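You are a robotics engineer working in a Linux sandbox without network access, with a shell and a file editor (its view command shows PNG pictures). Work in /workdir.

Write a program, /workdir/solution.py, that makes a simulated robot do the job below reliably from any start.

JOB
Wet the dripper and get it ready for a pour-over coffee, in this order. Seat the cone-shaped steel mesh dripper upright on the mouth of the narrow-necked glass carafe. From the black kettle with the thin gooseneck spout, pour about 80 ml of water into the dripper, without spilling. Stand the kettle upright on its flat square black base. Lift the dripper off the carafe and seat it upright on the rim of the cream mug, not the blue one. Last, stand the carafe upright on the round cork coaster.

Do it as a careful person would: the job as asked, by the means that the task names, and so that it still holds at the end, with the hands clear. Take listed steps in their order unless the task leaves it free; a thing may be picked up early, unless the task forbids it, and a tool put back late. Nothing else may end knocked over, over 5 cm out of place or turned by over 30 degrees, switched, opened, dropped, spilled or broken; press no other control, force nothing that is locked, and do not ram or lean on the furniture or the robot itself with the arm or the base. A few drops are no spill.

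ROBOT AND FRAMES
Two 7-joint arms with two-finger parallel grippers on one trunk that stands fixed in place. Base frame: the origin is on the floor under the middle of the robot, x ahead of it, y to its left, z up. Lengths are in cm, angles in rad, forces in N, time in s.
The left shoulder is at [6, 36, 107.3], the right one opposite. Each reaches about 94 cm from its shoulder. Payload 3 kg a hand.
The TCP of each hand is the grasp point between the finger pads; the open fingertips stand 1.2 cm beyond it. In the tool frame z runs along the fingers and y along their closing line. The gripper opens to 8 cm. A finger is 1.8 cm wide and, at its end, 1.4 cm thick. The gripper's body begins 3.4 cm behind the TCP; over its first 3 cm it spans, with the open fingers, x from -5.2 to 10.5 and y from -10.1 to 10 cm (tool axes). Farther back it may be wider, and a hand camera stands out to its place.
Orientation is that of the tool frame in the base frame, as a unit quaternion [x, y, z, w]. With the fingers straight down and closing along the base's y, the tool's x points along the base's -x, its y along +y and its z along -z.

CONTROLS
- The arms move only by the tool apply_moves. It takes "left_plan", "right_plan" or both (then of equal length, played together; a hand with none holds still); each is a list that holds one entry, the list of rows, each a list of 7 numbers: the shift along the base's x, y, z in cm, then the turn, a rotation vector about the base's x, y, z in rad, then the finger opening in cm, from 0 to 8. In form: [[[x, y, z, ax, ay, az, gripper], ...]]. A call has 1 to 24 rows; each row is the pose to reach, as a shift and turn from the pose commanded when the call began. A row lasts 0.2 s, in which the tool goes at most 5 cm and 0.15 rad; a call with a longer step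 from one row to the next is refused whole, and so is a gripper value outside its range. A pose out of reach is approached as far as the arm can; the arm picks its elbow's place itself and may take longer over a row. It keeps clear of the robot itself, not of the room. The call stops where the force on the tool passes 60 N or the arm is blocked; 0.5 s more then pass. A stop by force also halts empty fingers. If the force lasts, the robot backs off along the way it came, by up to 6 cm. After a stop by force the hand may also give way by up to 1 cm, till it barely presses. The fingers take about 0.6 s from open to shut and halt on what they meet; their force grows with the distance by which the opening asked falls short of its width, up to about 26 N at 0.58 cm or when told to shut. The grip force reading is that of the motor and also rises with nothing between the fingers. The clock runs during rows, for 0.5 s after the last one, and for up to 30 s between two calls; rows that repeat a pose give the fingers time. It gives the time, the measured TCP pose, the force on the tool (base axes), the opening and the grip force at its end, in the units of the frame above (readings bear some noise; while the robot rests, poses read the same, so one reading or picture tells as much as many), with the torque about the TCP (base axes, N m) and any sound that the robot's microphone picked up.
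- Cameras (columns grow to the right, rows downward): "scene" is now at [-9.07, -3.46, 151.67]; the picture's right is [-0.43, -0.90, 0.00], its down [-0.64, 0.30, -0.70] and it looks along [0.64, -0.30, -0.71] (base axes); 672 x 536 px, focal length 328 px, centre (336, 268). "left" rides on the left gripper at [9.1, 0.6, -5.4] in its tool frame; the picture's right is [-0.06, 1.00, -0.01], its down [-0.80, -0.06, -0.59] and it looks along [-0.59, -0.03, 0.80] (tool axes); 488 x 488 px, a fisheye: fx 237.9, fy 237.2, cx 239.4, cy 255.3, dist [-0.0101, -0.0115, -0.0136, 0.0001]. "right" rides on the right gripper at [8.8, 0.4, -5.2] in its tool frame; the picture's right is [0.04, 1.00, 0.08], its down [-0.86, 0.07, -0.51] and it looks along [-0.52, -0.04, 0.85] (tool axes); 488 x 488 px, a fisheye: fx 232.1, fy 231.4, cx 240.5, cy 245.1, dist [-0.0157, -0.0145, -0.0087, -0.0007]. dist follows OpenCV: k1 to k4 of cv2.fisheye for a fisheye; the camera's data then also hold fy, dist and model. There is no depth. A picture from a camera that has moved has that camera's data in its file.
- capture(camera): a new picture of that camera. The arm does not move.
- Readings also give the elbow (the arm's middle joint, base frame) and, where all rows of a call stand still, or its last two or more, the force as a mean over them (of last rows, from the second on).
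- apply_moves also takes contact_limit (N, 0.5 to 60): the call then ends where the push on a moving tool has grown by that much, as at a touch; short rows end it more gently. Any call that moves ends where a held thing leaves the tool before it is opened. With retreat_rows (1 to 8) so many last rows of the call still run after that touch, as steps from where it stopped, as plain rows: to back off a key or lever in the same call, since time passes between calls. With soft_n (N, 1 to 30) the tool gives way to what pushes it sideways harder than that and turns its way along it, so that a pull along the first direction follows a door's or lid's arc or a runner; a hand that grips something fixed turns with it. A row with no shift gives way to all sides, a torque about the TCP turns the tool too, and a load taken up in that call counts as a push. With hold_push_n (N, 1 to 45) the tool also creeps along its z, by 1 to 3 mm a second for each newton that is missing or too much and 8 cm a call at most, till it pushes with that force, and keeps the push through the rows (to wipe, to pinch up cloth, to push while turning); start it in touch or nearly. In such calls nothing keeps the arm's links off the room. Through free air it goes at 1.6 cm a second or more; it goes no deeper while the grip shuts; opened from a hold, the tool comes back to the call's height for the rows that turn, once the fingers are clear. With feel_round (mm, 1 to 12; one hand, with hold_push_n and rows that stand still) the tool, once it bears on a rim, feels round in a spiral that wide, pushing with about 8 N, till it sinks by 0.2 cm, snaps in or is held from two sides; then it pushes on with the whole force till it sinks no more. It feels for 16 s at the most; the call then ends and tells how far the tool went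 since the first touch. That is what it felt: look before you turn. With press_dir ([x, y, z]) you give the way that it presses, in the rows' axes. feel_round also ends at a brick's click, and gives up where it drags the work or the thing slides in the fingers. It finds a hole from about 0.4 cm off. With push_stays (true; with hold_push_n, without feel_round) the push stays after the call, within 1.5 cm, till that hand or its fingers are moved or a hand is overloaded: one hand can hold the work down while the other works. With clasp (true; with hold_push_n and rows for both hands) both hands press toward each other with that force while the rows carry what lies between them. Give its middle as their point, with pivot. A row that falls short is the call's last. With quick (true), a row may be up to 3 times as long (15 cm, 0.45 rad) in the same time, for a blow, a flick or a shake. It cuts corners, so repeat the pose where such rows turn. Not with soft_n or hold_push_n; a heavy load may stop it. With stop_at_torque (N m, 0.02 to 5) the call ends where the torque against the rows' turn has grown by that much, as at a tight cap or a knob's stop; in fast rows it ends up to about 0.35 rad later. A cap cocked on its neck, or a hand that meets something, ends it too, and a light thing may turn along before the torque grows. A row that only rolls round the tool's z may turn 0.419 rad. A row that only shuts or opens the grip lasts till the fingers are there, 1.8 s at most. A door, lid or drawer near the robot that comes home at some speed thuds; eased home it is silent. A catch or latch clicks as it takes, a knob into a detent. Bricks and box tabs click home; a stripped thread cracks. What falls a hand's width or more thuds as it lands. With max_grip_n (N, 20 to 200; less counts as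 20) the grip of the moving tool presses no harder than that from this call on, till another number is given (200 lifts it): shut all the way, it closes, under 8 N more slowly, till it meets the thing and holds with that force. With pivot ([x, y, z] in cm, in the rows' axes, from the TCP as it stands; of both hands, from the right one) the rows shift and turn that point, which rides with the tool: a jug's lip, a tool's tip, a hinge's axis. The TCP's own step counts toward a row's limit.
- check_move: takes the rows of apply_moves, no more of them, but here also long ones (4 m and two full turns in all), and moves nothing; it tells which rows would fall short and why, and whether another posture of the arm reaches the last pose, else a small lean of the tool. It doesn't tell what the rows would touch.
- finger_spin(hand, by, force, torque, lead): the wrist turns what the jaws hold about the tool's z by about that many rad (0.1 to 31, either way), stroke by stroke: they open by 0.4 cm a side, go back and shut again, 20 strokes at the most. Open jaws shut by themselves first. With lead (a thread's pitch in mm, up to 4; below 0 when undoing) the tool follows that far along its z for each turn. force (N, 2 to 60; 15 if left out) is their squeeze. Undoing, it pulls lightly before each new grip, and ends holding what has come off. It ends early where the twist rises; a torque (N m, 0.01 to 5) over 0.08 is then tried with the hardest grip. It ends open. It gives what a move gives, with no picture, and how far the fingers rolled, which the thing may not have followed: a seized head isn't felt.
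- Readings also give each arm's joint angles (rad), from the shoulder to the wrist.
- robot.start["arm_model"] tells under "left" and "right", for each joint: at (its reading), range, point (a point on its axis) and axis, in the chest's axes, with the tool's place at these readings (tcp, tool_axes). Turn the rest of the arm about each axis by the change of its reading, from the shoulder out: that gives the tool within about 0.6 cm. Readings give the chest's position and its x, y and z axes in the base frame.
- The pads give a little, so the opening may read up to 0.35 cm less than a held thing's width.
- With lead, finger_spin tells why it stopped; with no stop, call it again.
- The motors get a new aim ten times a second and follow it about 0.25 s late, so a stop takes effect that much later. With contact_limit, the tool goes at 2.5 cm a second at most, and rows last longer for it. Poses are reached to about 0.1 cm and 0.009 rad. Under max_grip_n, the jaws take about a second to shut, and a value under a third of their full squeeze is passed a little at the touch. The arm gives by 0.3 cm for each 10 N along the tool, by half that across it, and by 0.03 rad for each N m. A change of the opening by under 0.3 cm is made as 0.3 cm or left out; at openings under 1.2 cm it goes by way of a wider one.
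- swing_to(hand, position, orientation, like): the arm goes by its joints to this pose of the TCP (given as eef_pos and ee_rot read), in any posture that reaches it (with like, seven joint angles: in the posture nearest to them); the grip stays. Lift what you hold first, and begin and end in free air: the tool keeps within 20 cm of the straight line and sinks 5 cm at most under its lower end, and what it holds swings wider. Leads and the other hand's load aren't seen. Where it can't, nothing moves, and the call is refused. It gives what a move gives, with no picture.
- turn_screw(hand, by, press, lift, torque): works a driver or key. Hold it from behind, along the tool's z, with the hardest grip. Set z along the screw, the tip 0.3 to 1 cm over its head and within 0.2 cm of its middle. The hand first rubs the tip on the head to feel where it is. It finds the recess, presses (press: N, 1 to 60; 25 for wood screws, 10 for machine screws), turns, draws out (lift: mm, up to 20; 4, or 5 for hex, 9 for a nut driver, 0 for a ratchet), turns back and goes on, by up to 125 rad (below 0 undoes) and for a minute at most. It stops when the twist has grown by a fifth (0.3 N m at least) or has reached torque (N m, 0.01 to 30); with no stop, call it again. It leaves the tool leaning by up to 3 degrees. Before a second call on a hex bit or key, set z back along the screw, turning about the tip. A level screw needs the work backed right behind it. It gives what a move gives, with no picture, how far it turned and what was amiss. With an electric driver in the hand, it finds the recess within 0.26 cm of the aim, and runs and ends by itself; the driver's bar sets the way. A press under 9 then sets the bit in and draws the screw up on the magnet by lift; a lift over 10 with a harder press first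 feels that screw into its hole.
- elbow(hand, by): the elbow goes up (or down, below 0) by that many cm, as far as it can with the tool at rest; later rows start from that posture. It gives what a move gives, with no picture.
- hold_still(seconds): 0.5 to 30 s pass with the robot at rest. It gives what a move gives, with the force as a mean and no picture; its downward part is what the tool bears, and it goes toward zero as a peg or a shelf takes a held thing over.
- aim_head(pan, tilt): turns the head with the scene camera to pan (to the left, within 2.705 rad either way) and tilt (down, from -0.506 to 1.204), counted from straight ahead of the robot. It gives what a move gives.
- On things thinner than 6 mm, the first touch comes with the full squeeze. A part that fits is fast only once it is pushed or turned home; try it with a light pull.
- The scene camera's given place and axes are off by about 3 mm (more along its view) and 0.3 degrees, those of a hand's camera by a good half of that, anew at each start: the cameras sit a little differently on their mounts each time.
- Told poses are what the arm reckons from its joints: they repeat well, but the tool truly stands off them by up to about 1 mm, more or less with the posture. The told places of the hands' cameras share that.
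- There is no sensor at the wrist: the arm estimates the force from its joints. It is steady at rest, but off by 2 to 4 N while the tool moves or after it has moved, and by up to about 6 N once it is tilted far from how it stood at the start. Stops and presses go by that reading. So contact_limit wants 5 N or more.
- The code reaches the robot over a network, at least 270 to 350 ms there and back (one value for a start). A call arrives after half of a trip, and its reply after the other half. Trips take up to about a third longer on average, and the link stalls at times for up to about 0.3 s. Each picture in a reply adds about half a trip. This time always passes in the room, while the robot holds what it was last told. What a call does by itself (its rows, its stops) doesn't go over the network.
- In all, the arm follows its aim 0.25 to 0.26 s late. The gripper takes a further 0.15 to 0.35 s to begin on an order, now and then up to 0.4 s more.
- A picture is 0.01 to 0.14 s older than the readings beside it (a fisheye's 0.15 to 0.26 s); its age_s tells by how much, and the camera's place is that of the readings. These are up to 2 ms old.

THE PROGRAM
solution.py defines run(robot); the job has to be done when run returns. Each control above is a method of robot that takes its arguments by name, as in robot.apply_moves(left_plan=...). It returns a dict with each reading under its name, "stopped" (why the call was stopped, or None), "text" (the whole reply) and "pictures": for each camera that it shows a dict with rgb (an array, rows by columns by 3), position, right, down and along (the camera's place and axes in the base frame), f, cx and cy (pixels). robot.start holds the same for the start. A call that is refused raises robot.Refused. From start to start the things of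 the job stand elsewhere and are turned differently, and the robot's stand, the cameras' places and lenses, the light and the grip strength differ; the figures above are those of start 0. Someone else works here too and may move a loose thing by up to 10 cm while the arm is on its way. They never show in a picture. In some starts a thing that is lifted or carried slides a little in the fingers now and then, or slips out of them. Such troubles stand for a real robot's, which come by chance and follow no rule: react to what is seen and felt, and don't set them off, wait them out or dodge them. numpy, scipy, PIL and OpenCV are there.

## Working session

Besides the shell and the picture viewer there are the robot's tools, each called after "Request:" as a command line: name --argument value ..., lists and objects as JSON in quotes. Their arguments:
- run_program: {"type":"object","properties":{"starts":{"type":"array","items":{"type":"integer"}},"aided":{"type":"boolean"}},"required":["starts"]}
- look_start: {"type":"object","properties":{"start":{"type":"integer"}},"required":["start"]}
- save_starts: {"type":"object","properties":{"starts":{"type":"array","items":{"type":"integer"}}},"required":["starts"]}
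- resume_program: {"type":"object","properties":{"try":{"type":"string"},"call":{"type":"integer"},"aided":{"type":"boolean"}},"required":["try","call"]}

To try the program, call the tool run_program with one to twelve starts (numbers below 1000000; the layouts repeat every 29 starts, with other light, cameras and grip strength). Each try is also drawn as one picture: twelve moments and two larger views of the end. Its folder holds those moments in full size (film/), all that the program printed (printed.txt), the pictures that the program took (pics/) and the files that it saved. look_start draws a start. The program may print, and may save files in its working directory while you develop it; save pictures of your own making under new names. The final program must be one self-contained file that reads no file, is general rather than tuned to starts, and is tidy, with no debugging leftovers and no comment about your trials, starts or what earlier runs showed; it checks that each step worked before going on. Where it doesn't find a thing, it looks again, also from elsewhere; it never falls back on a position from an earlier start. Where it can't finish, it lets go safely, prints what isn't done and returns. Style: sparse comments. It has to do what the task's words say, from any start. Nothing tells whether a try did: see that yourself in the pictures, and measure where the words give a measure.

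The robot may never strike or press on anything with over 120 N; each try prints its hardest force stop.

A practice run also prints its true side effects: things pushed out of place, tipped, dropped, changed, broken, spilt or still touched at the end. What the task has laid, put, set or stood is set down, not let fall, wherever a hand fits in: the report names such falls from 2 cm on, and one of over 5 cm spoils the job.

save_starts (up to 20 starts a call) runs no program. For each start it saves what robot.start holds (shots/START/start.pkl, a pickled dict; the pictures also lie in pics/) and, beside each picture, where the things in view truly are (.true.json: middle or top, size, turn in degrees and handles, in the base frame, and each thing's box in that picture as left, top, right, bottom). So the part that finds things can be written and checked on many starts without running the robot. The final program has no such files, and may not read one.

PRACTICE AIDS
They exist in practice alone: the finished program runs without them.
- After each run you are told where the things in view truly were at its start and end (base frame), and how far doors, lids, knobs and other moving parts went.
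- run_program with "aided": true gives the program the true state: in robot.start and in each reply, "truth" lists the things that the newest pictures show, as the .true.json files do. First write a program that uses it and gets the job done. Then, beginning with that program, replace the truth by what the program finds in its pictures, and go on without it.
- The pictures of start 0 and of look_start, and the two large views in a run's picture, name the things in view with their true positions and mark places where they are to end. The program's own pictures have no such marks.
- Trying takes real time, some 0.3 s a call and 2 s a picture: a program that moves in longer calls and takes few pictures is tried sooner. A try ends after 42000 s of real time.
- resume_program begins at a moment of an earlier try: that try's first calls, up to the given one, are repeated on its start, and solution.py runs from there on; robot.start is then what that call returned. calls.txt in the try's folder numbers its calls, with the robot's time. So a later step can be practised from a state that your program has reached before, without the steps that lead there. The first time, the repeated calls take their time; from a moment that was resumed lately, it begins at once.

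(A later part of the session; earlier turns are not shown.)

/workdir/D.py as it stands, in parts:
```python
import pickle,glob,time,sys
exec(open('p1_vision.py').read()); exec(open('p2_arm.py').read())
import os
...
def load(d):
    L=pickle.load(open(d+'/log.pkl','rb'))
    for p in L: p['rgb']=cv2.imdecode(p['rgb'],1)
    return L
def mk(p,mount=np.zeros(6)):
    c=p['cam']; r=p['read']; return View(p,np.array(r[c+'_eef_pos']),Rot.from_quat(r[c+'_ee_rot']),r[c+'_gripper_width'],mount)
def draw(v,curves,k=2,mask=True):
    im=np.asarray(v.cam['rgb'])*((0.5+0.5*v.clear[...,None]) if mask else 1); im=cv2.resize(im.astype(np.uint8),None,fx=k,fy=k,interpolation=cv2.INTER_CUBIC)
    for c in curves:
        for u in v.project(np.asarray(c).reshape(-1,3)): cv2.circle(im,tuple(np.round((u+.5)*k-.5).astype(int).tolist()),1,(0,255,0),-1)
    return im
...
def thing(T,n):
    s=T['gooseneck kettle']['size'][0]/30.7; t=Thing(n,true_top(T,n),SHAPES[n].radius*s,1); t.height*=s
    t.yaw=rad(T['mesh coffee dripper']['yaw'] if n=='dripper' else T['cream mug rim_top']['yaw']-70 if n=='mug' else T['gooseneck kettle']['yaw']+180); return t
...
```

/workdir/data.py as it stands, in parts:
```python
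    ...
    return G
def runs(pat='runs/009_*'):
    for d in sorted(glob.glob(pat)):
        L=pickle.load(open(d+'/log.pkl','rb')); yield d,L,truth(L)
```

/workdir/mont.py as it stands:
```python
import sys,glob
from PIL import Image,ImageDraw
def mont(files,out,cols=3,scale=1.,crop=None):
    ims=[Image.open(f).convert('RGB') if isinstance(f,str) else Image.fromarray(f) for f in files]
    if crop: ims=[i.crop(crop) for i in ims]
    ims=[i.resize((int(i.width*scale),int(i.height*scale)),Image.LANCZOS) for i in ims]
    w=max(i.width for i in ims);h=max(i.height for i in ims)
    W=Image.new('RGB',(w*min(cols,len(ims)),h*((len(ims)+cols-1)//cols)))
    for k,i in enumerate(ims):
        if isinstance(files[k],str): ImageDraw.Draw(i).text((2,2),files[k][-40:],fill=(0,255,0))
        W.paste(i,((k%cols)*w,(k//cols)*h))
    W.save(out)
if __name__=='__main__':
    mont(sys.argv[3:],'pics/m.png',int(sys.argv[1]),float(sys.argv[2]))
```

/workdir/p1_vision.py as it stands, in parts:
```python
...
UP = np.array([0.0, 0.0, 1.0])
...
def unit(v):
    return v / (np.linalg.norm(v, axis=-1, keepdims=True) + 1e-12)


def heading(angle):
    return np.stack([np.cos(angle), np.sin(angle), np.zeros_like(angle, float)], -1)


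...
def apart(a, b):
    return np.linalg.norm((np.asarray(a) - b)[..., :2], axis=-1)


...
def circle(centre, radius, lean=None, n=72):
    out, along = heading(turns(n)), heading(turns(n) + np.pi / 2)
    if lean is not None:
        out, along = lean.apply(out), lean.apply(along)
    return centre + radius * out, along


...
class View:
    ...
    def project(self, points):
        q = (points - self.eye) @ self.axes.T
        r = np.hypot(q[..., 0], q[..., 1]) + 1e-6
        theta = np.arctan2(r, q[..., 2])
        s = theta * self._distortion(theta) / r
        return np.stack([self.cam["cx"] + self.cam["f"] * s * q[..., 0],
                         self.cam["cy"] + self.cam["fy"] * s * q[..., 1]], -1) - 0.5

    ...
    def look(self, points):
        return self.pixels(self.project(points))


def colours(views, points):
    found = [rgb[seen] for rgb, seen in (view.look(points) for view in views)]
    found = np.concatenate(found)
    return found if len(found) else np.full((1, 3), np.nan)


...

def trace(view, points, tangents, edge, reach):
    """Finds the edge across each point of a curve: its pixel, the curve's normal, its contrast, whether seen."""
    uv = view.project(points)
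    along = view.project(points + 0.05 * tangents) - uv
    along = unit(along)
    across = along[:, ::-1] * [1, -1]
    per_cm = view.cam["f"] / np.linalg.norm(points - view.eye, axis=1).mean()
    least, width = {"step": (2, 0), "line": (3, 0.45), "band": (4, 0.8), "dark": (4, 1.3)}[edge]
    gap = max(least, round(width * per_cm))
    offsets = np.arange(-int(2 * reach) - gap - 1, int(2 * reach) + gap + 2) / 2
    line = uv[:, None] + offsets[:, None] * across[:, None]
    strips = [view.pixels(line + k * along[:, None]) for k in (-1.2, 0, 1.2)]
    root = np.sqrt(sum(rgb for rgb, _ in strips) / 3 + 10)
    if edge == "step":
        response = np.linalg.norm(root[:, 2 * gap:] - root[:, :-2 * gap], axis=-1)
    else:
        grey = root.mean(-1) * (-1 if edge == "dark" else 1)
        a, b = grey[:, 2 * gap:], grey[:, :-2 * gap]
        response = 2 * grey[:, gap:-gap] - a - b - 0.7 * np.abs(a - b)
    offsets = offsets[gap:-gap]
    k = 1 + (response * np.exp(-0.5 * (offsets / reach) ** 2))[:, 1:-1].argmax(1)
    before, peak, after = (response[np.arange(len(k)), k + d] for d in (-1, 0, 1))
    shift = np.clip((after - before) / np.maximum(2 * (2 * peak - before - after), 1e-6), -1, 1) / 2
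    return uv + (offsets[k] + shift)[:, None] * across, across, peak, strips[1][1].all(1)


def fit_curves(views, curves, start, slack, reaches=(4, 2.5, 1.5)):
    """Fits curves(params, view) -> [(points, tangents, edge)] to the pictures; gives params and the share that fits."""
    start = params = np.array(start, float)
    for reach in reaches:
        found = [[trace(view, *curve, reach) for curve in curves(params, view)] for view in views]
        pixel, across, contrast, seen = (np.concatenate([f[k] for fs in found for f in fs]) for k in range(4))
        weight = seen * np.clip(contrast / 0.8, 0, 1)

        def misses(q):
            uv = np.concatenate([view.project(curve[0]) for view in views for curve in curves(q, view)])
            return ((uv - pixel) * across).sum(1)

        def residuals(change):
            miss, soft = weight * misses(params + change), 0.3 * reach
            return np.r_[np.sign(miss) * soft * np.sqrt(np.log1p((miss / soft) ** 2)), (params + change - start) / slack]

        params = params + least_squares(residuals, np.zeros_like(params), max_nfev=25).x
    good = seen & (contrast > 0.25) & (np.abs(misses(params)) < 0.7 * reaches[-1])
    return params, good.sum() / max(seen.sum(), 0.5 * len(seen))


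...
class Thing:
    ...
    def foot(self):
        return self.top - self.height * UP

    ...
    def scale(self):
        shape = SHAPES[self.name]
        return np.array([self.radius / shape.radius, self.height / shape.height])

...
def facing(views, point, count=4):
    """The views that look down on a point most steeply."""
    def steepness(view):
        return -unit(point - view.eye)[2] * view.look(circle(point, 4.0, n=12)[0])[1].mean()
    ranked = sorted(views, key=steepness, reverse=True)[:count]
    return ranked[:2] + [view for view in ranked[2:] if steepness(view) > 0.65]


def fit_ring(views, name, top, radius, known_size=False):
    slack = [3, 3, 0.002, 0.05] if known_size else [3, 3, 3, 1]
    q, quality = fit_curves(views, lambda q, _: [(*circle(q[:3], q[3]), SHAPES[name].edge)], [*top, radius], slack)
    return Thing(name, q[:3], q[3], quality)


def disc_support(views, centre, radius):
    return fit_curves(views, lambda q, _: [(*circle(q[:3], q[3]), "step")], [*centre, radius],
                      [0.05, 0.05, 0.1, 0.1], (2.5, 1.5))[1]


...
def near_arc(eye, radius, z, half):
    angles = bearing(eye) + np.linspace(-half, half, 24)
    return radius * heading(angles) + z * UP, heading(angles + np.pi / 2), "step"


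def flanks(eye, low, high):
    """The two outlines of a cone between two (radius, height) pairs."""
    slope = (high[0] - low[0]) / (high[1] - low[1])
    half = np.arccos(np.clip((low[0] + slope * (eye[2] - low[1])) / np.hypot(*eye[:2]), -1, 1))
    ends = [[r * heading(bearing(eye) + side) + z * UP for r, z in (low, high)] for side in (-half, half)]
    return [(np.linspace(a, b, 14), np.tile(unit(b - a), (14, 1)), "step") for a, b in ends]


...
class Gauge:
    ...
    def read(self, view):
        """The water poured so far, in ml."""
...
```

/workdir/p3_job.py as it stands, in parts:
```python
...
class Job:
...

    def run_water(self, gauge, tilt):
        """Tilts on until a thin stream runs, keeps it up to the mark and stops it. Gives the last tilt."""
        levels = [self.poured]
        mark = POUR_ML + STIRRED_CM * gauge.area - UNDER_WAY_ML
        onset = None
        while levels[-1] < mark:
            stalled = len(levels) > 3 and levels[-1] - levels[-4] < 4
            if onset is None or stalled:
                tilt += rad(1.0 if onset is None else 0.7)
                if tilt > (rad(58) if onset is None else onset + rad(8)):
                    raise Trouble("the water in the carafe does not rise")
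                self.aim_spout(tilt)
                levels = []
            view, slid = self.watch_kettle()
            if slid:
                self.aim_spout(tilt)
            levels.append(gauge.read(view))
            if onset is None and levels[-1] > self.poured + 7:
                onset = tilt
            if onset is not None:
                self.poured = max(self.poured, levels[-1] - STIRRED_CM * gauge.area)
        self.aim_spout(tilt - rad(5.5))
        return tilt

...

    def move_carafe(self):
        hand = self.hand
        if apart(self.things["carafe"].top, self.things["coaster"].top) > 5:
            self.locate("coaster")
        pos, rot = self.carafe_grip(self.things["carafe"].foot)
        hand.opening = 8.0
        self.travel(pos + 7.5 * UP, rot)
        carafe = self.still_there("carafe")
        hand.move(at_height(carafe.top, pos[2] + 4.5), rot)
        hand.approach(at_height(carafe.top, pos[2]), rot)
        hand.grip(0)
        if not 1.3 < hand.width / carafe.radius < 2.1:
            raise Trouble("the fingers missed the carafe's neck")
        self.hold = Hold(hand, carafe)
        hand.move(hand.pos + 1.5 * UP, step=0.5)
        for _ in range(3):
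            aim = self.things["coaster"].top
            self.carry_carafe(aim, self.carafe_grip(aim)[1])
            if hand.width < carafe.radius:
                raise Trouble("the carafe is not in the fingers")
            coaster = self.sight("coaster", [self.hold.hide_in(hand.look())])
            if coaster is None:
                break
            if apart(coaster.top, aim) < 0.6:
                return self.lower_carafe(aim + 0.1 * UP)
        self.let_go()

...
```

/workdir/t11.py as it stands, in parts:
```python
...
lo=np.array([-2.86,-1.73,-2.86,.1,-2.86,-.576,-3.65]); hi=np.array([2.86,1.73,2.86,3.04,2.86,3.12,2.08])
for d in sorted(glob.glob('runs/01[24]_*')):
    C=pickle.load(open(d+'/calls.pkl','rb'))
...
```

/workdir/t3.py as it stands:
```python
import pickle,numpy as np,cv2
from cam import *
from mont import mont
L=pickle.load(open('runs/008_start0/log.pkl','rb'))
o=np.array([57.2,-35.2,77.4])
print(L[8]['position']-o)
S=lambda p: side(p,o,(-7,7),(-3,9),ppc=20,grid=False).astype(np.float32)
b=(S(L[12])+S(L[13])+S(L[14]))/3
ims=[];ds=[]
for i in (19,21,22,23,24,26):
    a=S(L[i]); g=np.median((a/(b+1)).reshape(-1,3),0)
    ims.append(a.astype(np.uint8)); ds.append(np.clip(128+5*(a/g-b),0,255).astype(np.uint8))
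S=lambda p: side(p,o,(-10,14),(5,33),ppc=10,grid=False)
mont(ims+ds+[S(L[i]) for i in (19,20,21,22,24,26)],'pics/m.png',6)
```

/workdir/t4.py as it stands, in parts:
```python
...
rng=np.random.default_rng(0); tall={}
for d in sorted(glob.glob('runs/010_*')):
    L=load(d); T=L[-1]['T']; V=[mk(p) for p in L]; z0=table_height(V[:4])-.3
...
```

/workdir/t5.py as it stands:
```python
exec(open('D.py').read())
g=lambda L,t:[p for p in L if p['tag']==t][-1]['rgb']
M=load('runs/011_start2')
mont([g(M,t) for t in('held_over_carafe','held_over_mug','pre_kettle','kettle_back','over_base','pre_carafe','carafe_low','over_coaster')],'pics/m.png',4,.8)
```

View /workdir/pics/v.png

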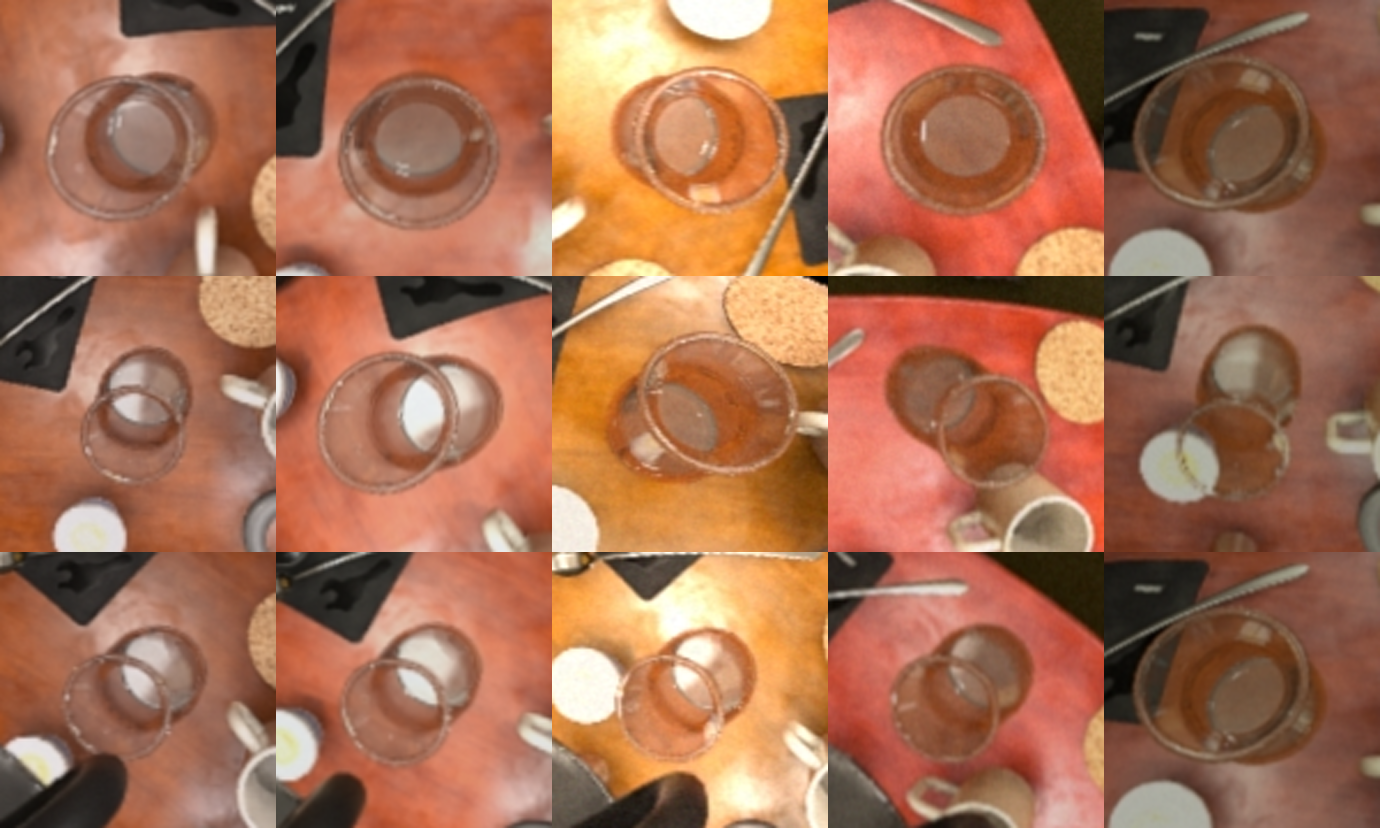

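```bash
cd /workdir && nproc && cat data.py | head -20; cat > t12.py <<'EOF'
src=open('D.py').read(); exec(src)
from multiprocessing import Pool
s=open('p1_vision.py').read(); a=s.index('def trace('); b=s.index('def fit_curves')
exec(s[a:b].replace('grey = root.mean(-1) * (-1 if edge == "dark" else 1)','grey = root @ W').replace('"line": (3, 0.45)','"line": GAP'))
VAR=[((1/3,1/3,1/3),(3,.45)),((0,0,1),(3,.45)),((-.5,0,1.3),(3,.45)),((-1,0,1.5),(3,.45)),((-1,.3,1.3),(3,.45)),((-1.5,0,1.5),(3,.45)),((-1,0,1.5),(4,.55)),((-1.5,0,2.2),(4,.55)),((-1,0,2.2),(4,.45)),((-1,0,2.2),(3,.35))]
def one(d):
    global W,GAP
    L=load(d); out=[]; rng=np.random.default_rng(0)
    for p in L:
        if p['cam']!='right': continue
        try: c=thing(p['T'],'carafe'); dr=thing(p['T'],'dripper')
        except KeyError: continue
        v=mk(p,p.get('mount',np.zeros(6)))
        if -unit(c.top-v.eye)[2]<.8 or apart(dr.top,c.top)<5 and dr.top[2]<c.top[2]+15 or v.look(circle(c.top,3.4)[0])[1].mean()<.9 or np.linalg.norm(v.eye-c.top)>34 or 'move_car' in p.get('tag',''): continue
        row=[]; sh=[heading(rng.uniform(0,7))*rng.uniform(2,9) for _ in range(3)]
        for W,GAP in VAR:
            W=np.array(W); t=fit_ring([v],'carafe',c.top,c.radius,True)
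            row.append([t.quality,apart(t.top,c.top),max(fit_ring([v],'carafe',c.top+x,c.radius,True).quality for x in sh)])
        out.append(row)
    return out
R=np.array(sum(Pool().map(one,glob.glob('runs/01[24]_*')+glob.glob('runs/009_*')),[])); print(R.shape)
for k,v in enumerate(VAR): print(np.round(v[0],1),v[1],'true',np.percentile(R[:,k,0],[0,2,10,50]),'err',np.percentile(R[:,k,1],[50,90]),'false',np.percentile(R[:,k,2],[50,90,98,100]))
EOF
OMP_NUM_THREADS=1 python t12.py
```

```text
2
import pickle,glob,numpy as np
from lib0 import *
def truth(L):
    t={}
    for p in L[::-1]:
        if p.get('truth'): t.update(T(p))
    k=t['gooseneck kettle']; d=t['mesh coffee dripper']; s=k['size'][0]/30.7; z0=k['foot_top_z'][0]
    G=dict(z0=z0,s=s,ky=k['yaw']+180,dyaw=d['yaw'],t=t)
    G['dripper']=np.r_[(np.array(d['centre'])-1.8*s*hd(rad(d['yaw'])))[:2],d['foot_top_z'][1]]
    G['kettle']=np.r_[t['kettle lid']['centre'][:2],z0+14.3*s]
    for n,m in dict(carafe='carafe mouth_top',mug='cream mug rim_top',coaster='coaster_top',base='kettle base_top').items(): G[n]=np.array(t[m]['top'])
    G['myaw']=t['cream mug rim_top']['yaw']-70
    return G
def runs(pat='runs/009_*'):
    for d in sorted(glob.glob(pat)):
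        L=pickle.load(open(d+'/log.pkl','rb')); yield d,L,truth(L)multiprocessing.pool.RemoteTraceback: 
"""
Traceback (most recent call last):
  File "/workdir/t12.py", line 8, in one
    L=load(d); out=[]; rng=np.random.default_rng(0)
  File "<string>", line 10, in load
cv2.error: OpenCV(4.12.0) /io/opencv/modules/imgcodecs/src/loadsave.cpp:1268: error: (-215:Assertion failed) buf.checkVector(1, CV_8U) > 0 in function 'imdecode_'

"""

The above exception was the direct cause of the following exception:

Traceback (most recent call last):
  File "/workdir/t12.py", line 21, in <module>
    R=np.array(sum(Pool().map(one,glob.glob('runs/01[24]_*')+glob.glob('runs/009_*')),[])); print(R.shape)
                   ~~~~~~~~~~^^^^^^^^^^^^^^^^^^^^^^^^^^^^^^^^^^^^^^^^^^^^^^^^^^^^^^^^
cv2.error: OpenCV(4.12.0) /io/opencv/modules/imgcodecs/src/loadsave.cpp:1268: error: (-215:Assertion failed) buf.checkVector(1, CV_8U) > 0 in function 'imdecode_'
```

```bash
cd /workdir && python - <<'EOF'
import pickle,glob
d=glob.glob('runs/009_*'); print(len(d),len(glob.glob('runs/010_*')))
L=pickle.load(open(d[0]+'/log.pkl','rb')); print(len(L),L[0].keys())
s=open('D.py').read()
s=s.replace("    for p in L: p['rgb']=cv2.imdecode(p['rgb'],1)\n","""    if 'T' not in L[0]:
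        T={t['name']+('_top' if 'top' in t else ''):t for p in L for t in p.get('truth') or []}
        for p in L: p.update(T=T,tag='survey',n=0)
    for p in L:
        if p['rgb'].ndim<3: p['rgb']=cv2.imdecode(p['rgb'],1)
""")
open('D.py','w').write(s)
EOF
OMP_NUM_THREADS=1 python t12.py 2>&1 | tail -12
```

```text
10 6
20 dict_keys(['position', 'right', 'down', 'along', 'f', 'cx', 'cy', 'fy', 'dist', 'model', 'age_s', 'rgb', 'tag', 'cam', 'truth', 'read'])
The above exception was the direct cause of the following exception:

Traceback (most recent call last):
  File "/workdir/t12.py", line 21, in <module>
    R=np.array(sum(Pool().map(one,glob.glob('runs/01[24]_*')+glob.glob('runs/009_*')),[])); print(R.shape)
                   ~~~~~~~~~~^^^^^^^^^^^^^^^^^^^^^^^^^^^^^^^^^^^^^^^^^^^^^^^^^^^^^^^^
KeyError: 'right_eef_pos'
```

```bash
cd /workdir && python - <<'EOF'
import pickle,glob
for d in ('runs/009_*','runs/010_*'):
    L=pickle.load(open(glob.glob(d)[0]+'/log.pkl','rb')); print([(p['cam'],len(p['read'])) for p in L]); print(L[3]['read'].keys())
EOF
grep -n "View(" t3.py t4.py t5.py | head -4 | cut -c1-330
```

```text
[('right', 3), ('right', 3), ('right', 3), ('right', 3), ('right', 3), ('right', 3), ('right', 3), ('right', 3), ('right', 3), ('right', 3), ('right', 3), ('right', 3), ('right', 3), ('right', 3), ('right', 3), ('right', 3), ('right', 3), ('right', 3), ('right', 3), ('right', 3)]
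dict_keys(['stopped', 'text', 'taken'])
[('right', 22), ('right', 22), ('right', 22), ('right', 22), ('right', 22), ('right', 22), ('right', 22), ('right', 22), ('right', 22), ('right', 22), ('right', 22), ('right', 22), ('right', 22), ('right', 22), ('right', 22)]
dict_keys(['stopped', 't', 'left_eef_pos', 'left_ee_rot', 'left_wrist_force', 'left_torque', 'left_gripper_width', 'left_grip_force', 'left_joint angles', 'left_elbow', 'right_eef_pos', 'right_ee_rot', 'right_wrist_force', 'right_torque', 'right_gripper_width', 'right_grip_force', 'right_joint angles', 'right_elbow', "right joints allow a turn about the tool's z of", 'chest position', 'chest axes', 'head pan, tilt'])
t4.py:17:        vs=[View(p,p['position']-R.apply([8.9,0.4,-5.3]),R,8) for p in L if p['tag']==n]
```

```bash
cd /workdir && python - <<'EOF'
s=open('D.py').read()
s=s.replace("        for p in L: p.update(T=T,tag='survey',n=0)\n","""        for p in L:
            p.update(T=T,n=0)
            if 'right_eef_pos' not in p['read']:
                R=Rot.from_matrix(np.array([p['right'],p['down'],p['along']]).T@np.array([[0,1,0],[-.84,0,-.54],[-.54,0,.84]]))
                p['read']=dict(right_eef_pos=p['position']-R.apply([8.9,.4,-5.3]),right_ee_rot=R.as_quat(),right_gripper_width=8)
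""")
open('D.py','w').write(s)
EOF
sed -i "s#glob.glob('runs/01\[24\]_\*')#glob.glob('runs/01[024]_*')#" t12.py; OMP_NUM_THREADS=1 python t12.py 2>&1 | tail -12
```

```text
(259, 10, 3)
[0.3 0.3 0.3] (3, 0.45) true [0.31 0.42 0.54 0.81] err [0.13 0.27] false [0.18 0.25 0.32 0.39]
[0 0 1] (3, 0.45) true [0.42 0.51 0.61 0.83] err [0.12 0.28] false [0.19 0.29 0.39 0.46]
[-0.5  0.   1.3] (3, 0.45) true [0.5  0.54 0.62 0.83] err [0.12 0.28] false [0.21 0.28 0.38 0.5 ]
[-1.   0.   1.5] (3, 0.45) true [0.46 0.5  0.62 0.82] err [0.11 0.28] false [0.18 0.26 0.37 0.5 ]
[-1.   0.3  1.3] (3, 0.45) true [0.47 0.56 0.64 0.83] err [0.12 0.28] false [0.19 0.25 0.39 0.51]
[-1.5  0.   1.5] (3, 0.45) true [0.29 0.4  0.56 0.72] err [0.11 0.28] false [0.17 0.24 0.29 0.38]
[-1.   0.   1.5] (4, 0.55) true [0.4  0.49 0.61 0.79] err [0.11 0.28] false [0.22 0.31 0.4  0.58]
[-1.5  0.   2.2] (4, 0.55) true [0.38 0.46 0.62 0.79] err [0.11 0.28] false [0.25 0.34 0.43 0.57]
[-1.   0.   2.2] (4, 0.45) true [0.47 0.56 0.65 0.85] err [0.12 0.28] false [0.26 0.36 0.44 0.56]
[-1.   0.   2.2] (3, 0.35) true [0.51 0.57 0.68 0.88] err [0.12 0.28] false [0.22 0.35 0.4  0.51]
```

```bash
cd /workdir && python - <<'EOF'
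s=open('t12.py').read()
s=s.replace("def one(d):","""VAR=[((-.8,.2,1.4),(3,.4),None)]+[((-.8,.2,1.4),(3,.4),x) for x in((3.9,.85),(4.1,1.0),(4.15,2.0),(3.8,1.6),(4.15,3.0))]
def both(vs,c,top,x):
    t=fit_ring(vs,'carafe',top,c.radius,True)
    if x: t.quality=np.sqrt(t.quality*disc_support(vs,t.top-(c.height-x[1])*UP,x[0]*c.scale[0]))
    return t
def one(d):""").replace("for W,GAP in VAR","for W,GAP,X in VAR").replace("t=fit_ring([v],'carafe',c.top,c.radius,True)\n            row","t=both([v],c,c.top,X)\n            row").replace("fit_ring([v],'carafe',c.top+x,c.radius,True)","both([v],c,c.top+x,X)")
open('t13.py','w').write(s)
EOF
OMP_NUM_THREADS=1 python t13.py 2>&1 | tail -7
cat > t14.py <<'EOF'
exec(open('D.py').read())
for d in sorted(glob.glob('runs/01[024]_*')+glob.glob('runs/009_*')):
    L=[p for p in load(d) if p['cam']=='right'][:8]; V=[mk(p) for p in L]; T=L[-1]['T']
    g=np.concatenate([v.rgb[v.clear>0] for v in V]); m=g.mean(1)
    o=[]
    for n in('mug','dripper','kettle','coaster'):
        t=thing(T,n); near=facing(V,t.top); t=fit_ring(near,n,t.top,t.radius)
        fill=np.median(colours(near,np.concatenate([circle(t.top,k*t.radius)[0] for k in (.5,.65,.8)])),0); rim=np.median(colours(near,circle(t.top,t.radius)[0]),0)
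        o+=[rim.round().astype(int)] if n=='mug' else [int(rim.mean()),int(fill.mean())] if n=='dripper' else [int(fill.mean())] if n=='kettle' else [fill.astype(int)]
    print(d[-8:],'mean %.0f p97 %.0f'%(m.mean(),np.percentile(m,97)),*o)
EOF
python t14.py
```

```text
(259, 6, 3)
[-0.8  0.2  1.4] (3, 0.4) true [0.49 0.57 0.65 0.85] err [0.12 0.28] false [0.19 0.28 0.4  0.49]
[-0.8  0.2  1.4] (3, 0.4) true [0.6  0.64 0.7  0.8 ] err [0.12 0.28] false [0.3  0.37 0.44 0.5 ]
[-0.8  0.2  1.4] (3, 0.4) true [0.55 0.6  0.67 0.79] err [0.12 0.28] false [0.29 0.38 0.43 0.55]
[-0.8  0.2  1.4] (3, 0.4) true [0.52 0.57 0.61 0.71] err [0.12 0.28] false [0.3  0.37 0.44 0.47]
[-0.8  0.2  1.4] (3, 0.4) true [0.5  0.54 0.62 0.74] err [0.12 0.28] false [0.29 0.38 0.45 0.53]
[-0.8  0.2  1.4] (3, 0.4) true [0.56 0.59 0.63 0.73] err [0.12 0.28] false [0.3  0.37 0.43 0.52]
9_start1 mean 92 p97 208 [247 238 229] 156 101 79 [240 191 135]
_start10 mean 99 p97 227 [218 207 198] 163 98 74 [231 193 152]
_start15 mean 91 p97 203 [223 223 207] 157 88 64 [212 181 130]
9_start2 mean 107 p97 226 [238 224 195] 139 86 82 [226 192 124]
_start23 mean 93 p97 219 [240 225 220] 159 94 59 [217 169 117]
_start25 mean 101 p97 230 [236 222 209] 166 101 75 [233 189 145]
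_start26 mean 90 p97 215 [234 233 224] 147 93 77 [216 182 128]
_start27 mean 93 p97 208 [246 237 227] 150 85 63 [239 190 140]
9_start4 mean 91 p97 203 [200 197 187] 130 79 64 [183 154 121]
9_start8 mean 97 p97 223 [241 239 204] 152 92 78 [235 198 125]
0_start1 mean 93 p97 210 [248 240 231] 156 101 78 [240 190 134]
_start15 mean 91 p97 203 [224 223 209] 156 89 62 [212 182 130]
0_start2 mean 108 p97 227 [234 218 189] 147 91 82 [227 192 124]
_start23 mean 93 p97 219 [238 225 219] 157 94 60 [217 169 117]
0_start4 mean 91 p97 204 [201 198 187] 130 80 64 [183 154 121]
0_start8 mean 97 p97 226 [239 236 202] 154 92 78 [235 198 125]
_start23 mean 94 p97 221 [242 227 220] 160 94 59 [218 171 118]
2_start4 mean 91 p97 204 [207 208 198] 132 80 63 [182 153 120]
start100 mean 97 p97 231 [246 236 216] 164 92 68 [245 200 140]
start101 mean 105 p97 233 [247 225 211] 169 88 83 [251 192 131]
start102 mean 90 p97 200 [218 200 189] 146 85 71 [213 165 122]
start103 mean 96 p97 211 [224 198 194] 138 82 61 [225 166 121]
start104 mean 103 p97 218 [241 226 213] 158 94 69 [238 186 132]
start105 mean 101 p97 214 [239 223 222] 153 91 68 [220 167 117]
start106 mean 92 p97 193 [209 198 183] 152 90 57 [209 173 129]
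start107 mean 67 p97 149 [169 162 144] 111 60 41 [175 147  89]
start108 mean 104 p97 231 [248 244 214] 177 102 70 [242 202 128]
start109 mean 116 p97 239 [252 235 209] 171 101 89 [252 211 142]
start110 mean 99 p97 204 [229 208 185] 167 97 53 [236 182 119]
start111 mean 103 p97 218 [242 228 223] 155 86 65 [240 198 144]
```

```bash
cd /workdir && cat > t15.py <<'EOF'
exec(open('D.py').read())
ims=[]
for s in (100,104,106,110):
    L=load('runs/014_start%d'%s); row={}
    for p in L:
        if p['tag']!='check_dripper': continue
        d=thing(p['T'],'dripper')
        for n in('carafe','mug'):
            c=thing(p['T'],n)
            if apart(d.top,c.top)<2 and d.foot[2]<c.top[2]+3 and n not in row:
                v=mk(p,p['mount']); e=v.eye-c.foot
                cs=[c.foot+x[0] for x in ([near_arc(e,3.9,.3,1.5),*flanks(e,(4.15,2),(4.1,7))] if n=='carafe' else [near_arc(e,3.7,.1,1.4),*flanks(e,(3.9,1),(4,5))])]
                im=draw(v,[x[::3] for x in cs],2.4,False); u=v.project(c.foot+4*UP)*2.4
                row[n]=cv2.getRectSubPix(im,(340,340),tuple(map(float,u)))
    ims.append(np.vstack(list(row.values())))
cv2.imwrite('pics/v.png',np.hstack(ims)[...,::-1])
EOF
python t15.py
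```

```text
(no output)
```

View /workdir/pics/v.png

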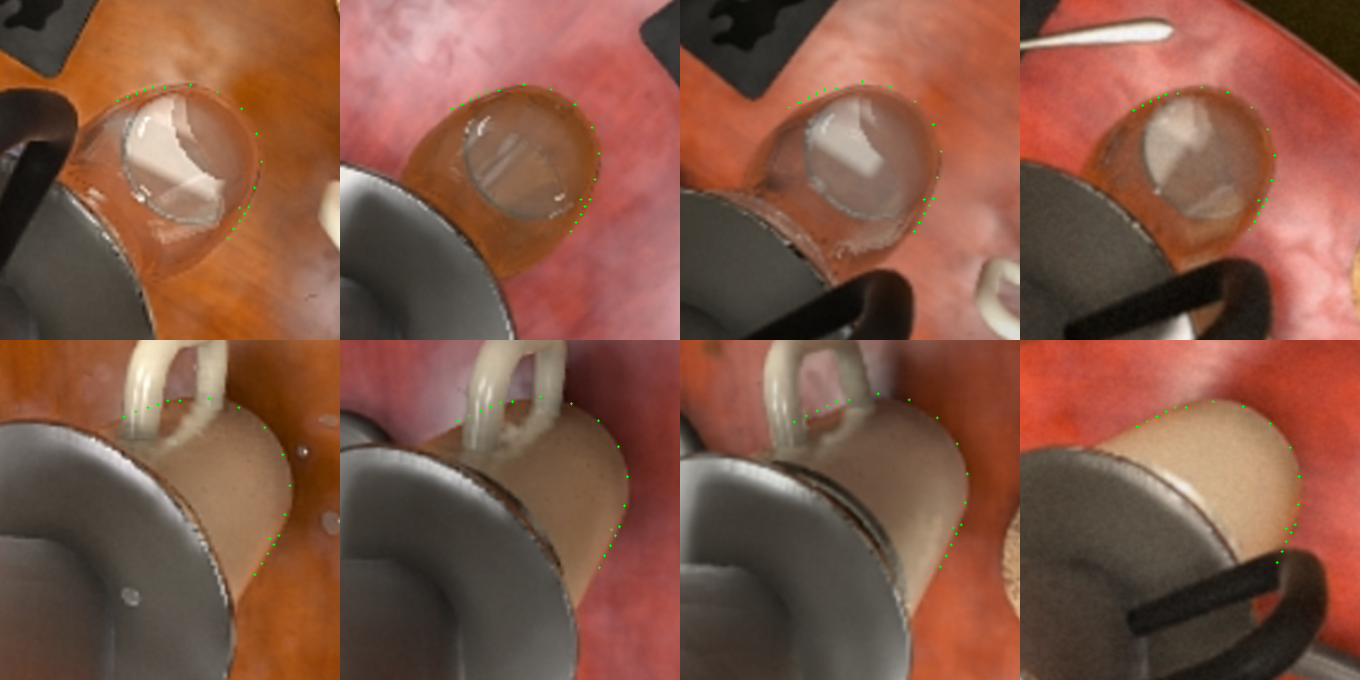

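```bash
cd /workdir && grep -E "held dr" runs/014_start103/log.txt | sed 's/  */ /g' | cut -c1-140; grep water runs/014_start1{00,03,06}/log.txt | cut -c19-230; cat > t16.py <<'EOF'
exec(open('D.py').read())
d=sys.argv[1]; L=load(d); ims=[]
for n in map(int,sys.argv[2:]):
    p=[p for p in L if p['n']<=n][-1]; v=mk(p); c=thing(p['T'],'carafe'); u=v.project(c.foot+16*UP) if p['cam']=='left' else (244,200)
    im=cv2.resize(cv2.getRectSubPix(p['rgb'],(340,340),tuple(map(float,u))),(400,400),interpolation=cv2.INTER_CUBIC); cv2.putText(im,'#%d'%p['n'],(4,14),0,.5,(255,255,0)); ims.append(im)
cv2.imwrite('pics/v.png',np.vstack([np.hstack(ims[i:i+4]) for i in range(0,len(ims),4)])[...,::-1])
print([p['n'] for p in L if p['tag']=='run_water'])
EOF
python t16.py runs/014_start100 138 146 160 171 178 199 210 223
```

```text
#46 95s held dripper [-0.14 0.04 -0.09] [ 0.8 0.5 -2.1] 0.83 shift 0.17 err [ 0.04 -0.23 -0.19] fit [ 0.11 0.01 -0.07] 3
#49 105s held dripper [-0.25 -0.09 0.13] [-1.1 1.2 -2.4] 0.83 shift 0.21 err [ 0.3 -0.03 -0.03] fit [ 0.21 0.28 -0.26] 1
#53 111s held dripper [-0.27 -0.18 0.09] [-1.3 1. -2.6] 0.85 shift 0.22 err [ 0.27 -0.06 -0.12] fit [ 0.19 0.31 -0.29] 1
#73 147s held dripper [-0.21 -0.2 0.07] [-0.9 1.9 -1.6] 0.89 shift 0.12 err [ 0.26 0.23 -0.21] fit [ 0.38 0.4 -0.34] 3
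#75 151s held dripper [-0.27 -0.12 0.02] [-0.8 2.8 -0.9] 0.81 shift 0.10 err [ 0.26 0.26 -0.22] fit [ 0.34 0.35 -0.33] 1
#79 157s held dripper [-0.23 -0.19 0.05] [-1. 1.5 -2.1] 0.89 shift 0.11 err [ 0.29 0.22 -0.28] fit [ 0.36 0.47 -0.39] 2
#228 368s held dripper [ 0.07 0.01 -0.25] [ 1.8 -0.2 2. ] 0.78 shift 0.37 err [ 0.22 0.2 -0.31] fit [0.19 0.04 0.09] 2
#232 374s held dripper [ 0.1 -0.1 -0.09] [-1. -0.2 -2.1] 0.77 shift 0.08 err [0.22 0.16 0.1 ] fit [0.17 0.19 0.11] 2
#236 381s held dripper [ 0.07 -0.07 -0.08] [-0.2 0.3 -2.1] 0.72 shift 0.11 err [0.18 0.14 0.15] fit [0.15 0.16 0.2 ] 2
#252 413s held dripper [ 0.18 -0.13 -0.39] [ 0. -0.3 0.9] 0.76 shift 0.44 err [ 0.17 0.25 -0.25] fit [0.11 0.06 0.18] 3
#254 416s held dripper [ 0.03 0.03 -0.02] [0. 0.4 0.1] 0.71 shift 0.09 err [0.03 0.18 0.24] fit [-0. 0.13 0.23] 1
#258 422s held dripper [-0.13 -0.1 0.34] [-2.1 0.4 -1.7] 0.81 shift 0.44 err [0.02 0.07 0.23] fit [ 0.18 0.23 -0.23] 1
log.txt:#172 260s water 32.40 -0 -0 0 -0 -1 -1 0 0 0 -0 0 1 -0 -0 1 0 1 0 0 1 12 17 17 21 23 23 26 28 29 34 35 37 39 43 44 46 47 46 46 47 52 55 61 64 69 70 77 76 78 77 83 84
log.txt:#191 291s water 32.10 -0 0 0 -0 -0 0 1 1 0 0 -0 0 1 1 0 0 2 1 1 12 13 17 18 21 22 23 25 30 33 34 36 37 38 40 40 44 49 55 61 63 62 68 70 73 77 77 81 79 86
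log.txt:#366 663s water 32.70 0 -0 0 -0 -0 -0 -0 0 0 0 0 0 0 0 -0 -0 1 0 0 1 0 17 18 22 25 29 38 38 44 45 50 50 57 57 62 64 68 70 73 75 77 76 77 81 84
[98, 100, 102, 104, 106, 108, 110, 112, 114, 116, 118, 120, 122, 124, 126, 128, 130, 132, 134, 136, 138, 139, 140, 141, 142, 143, 144, 145, 146, 147, 148, 149, 150, 151, 152, 153, 154, 155, 157, 158, 159, 160, 161, 162, 163, 164, 165, 166, 167, 168, 170, 171]
```

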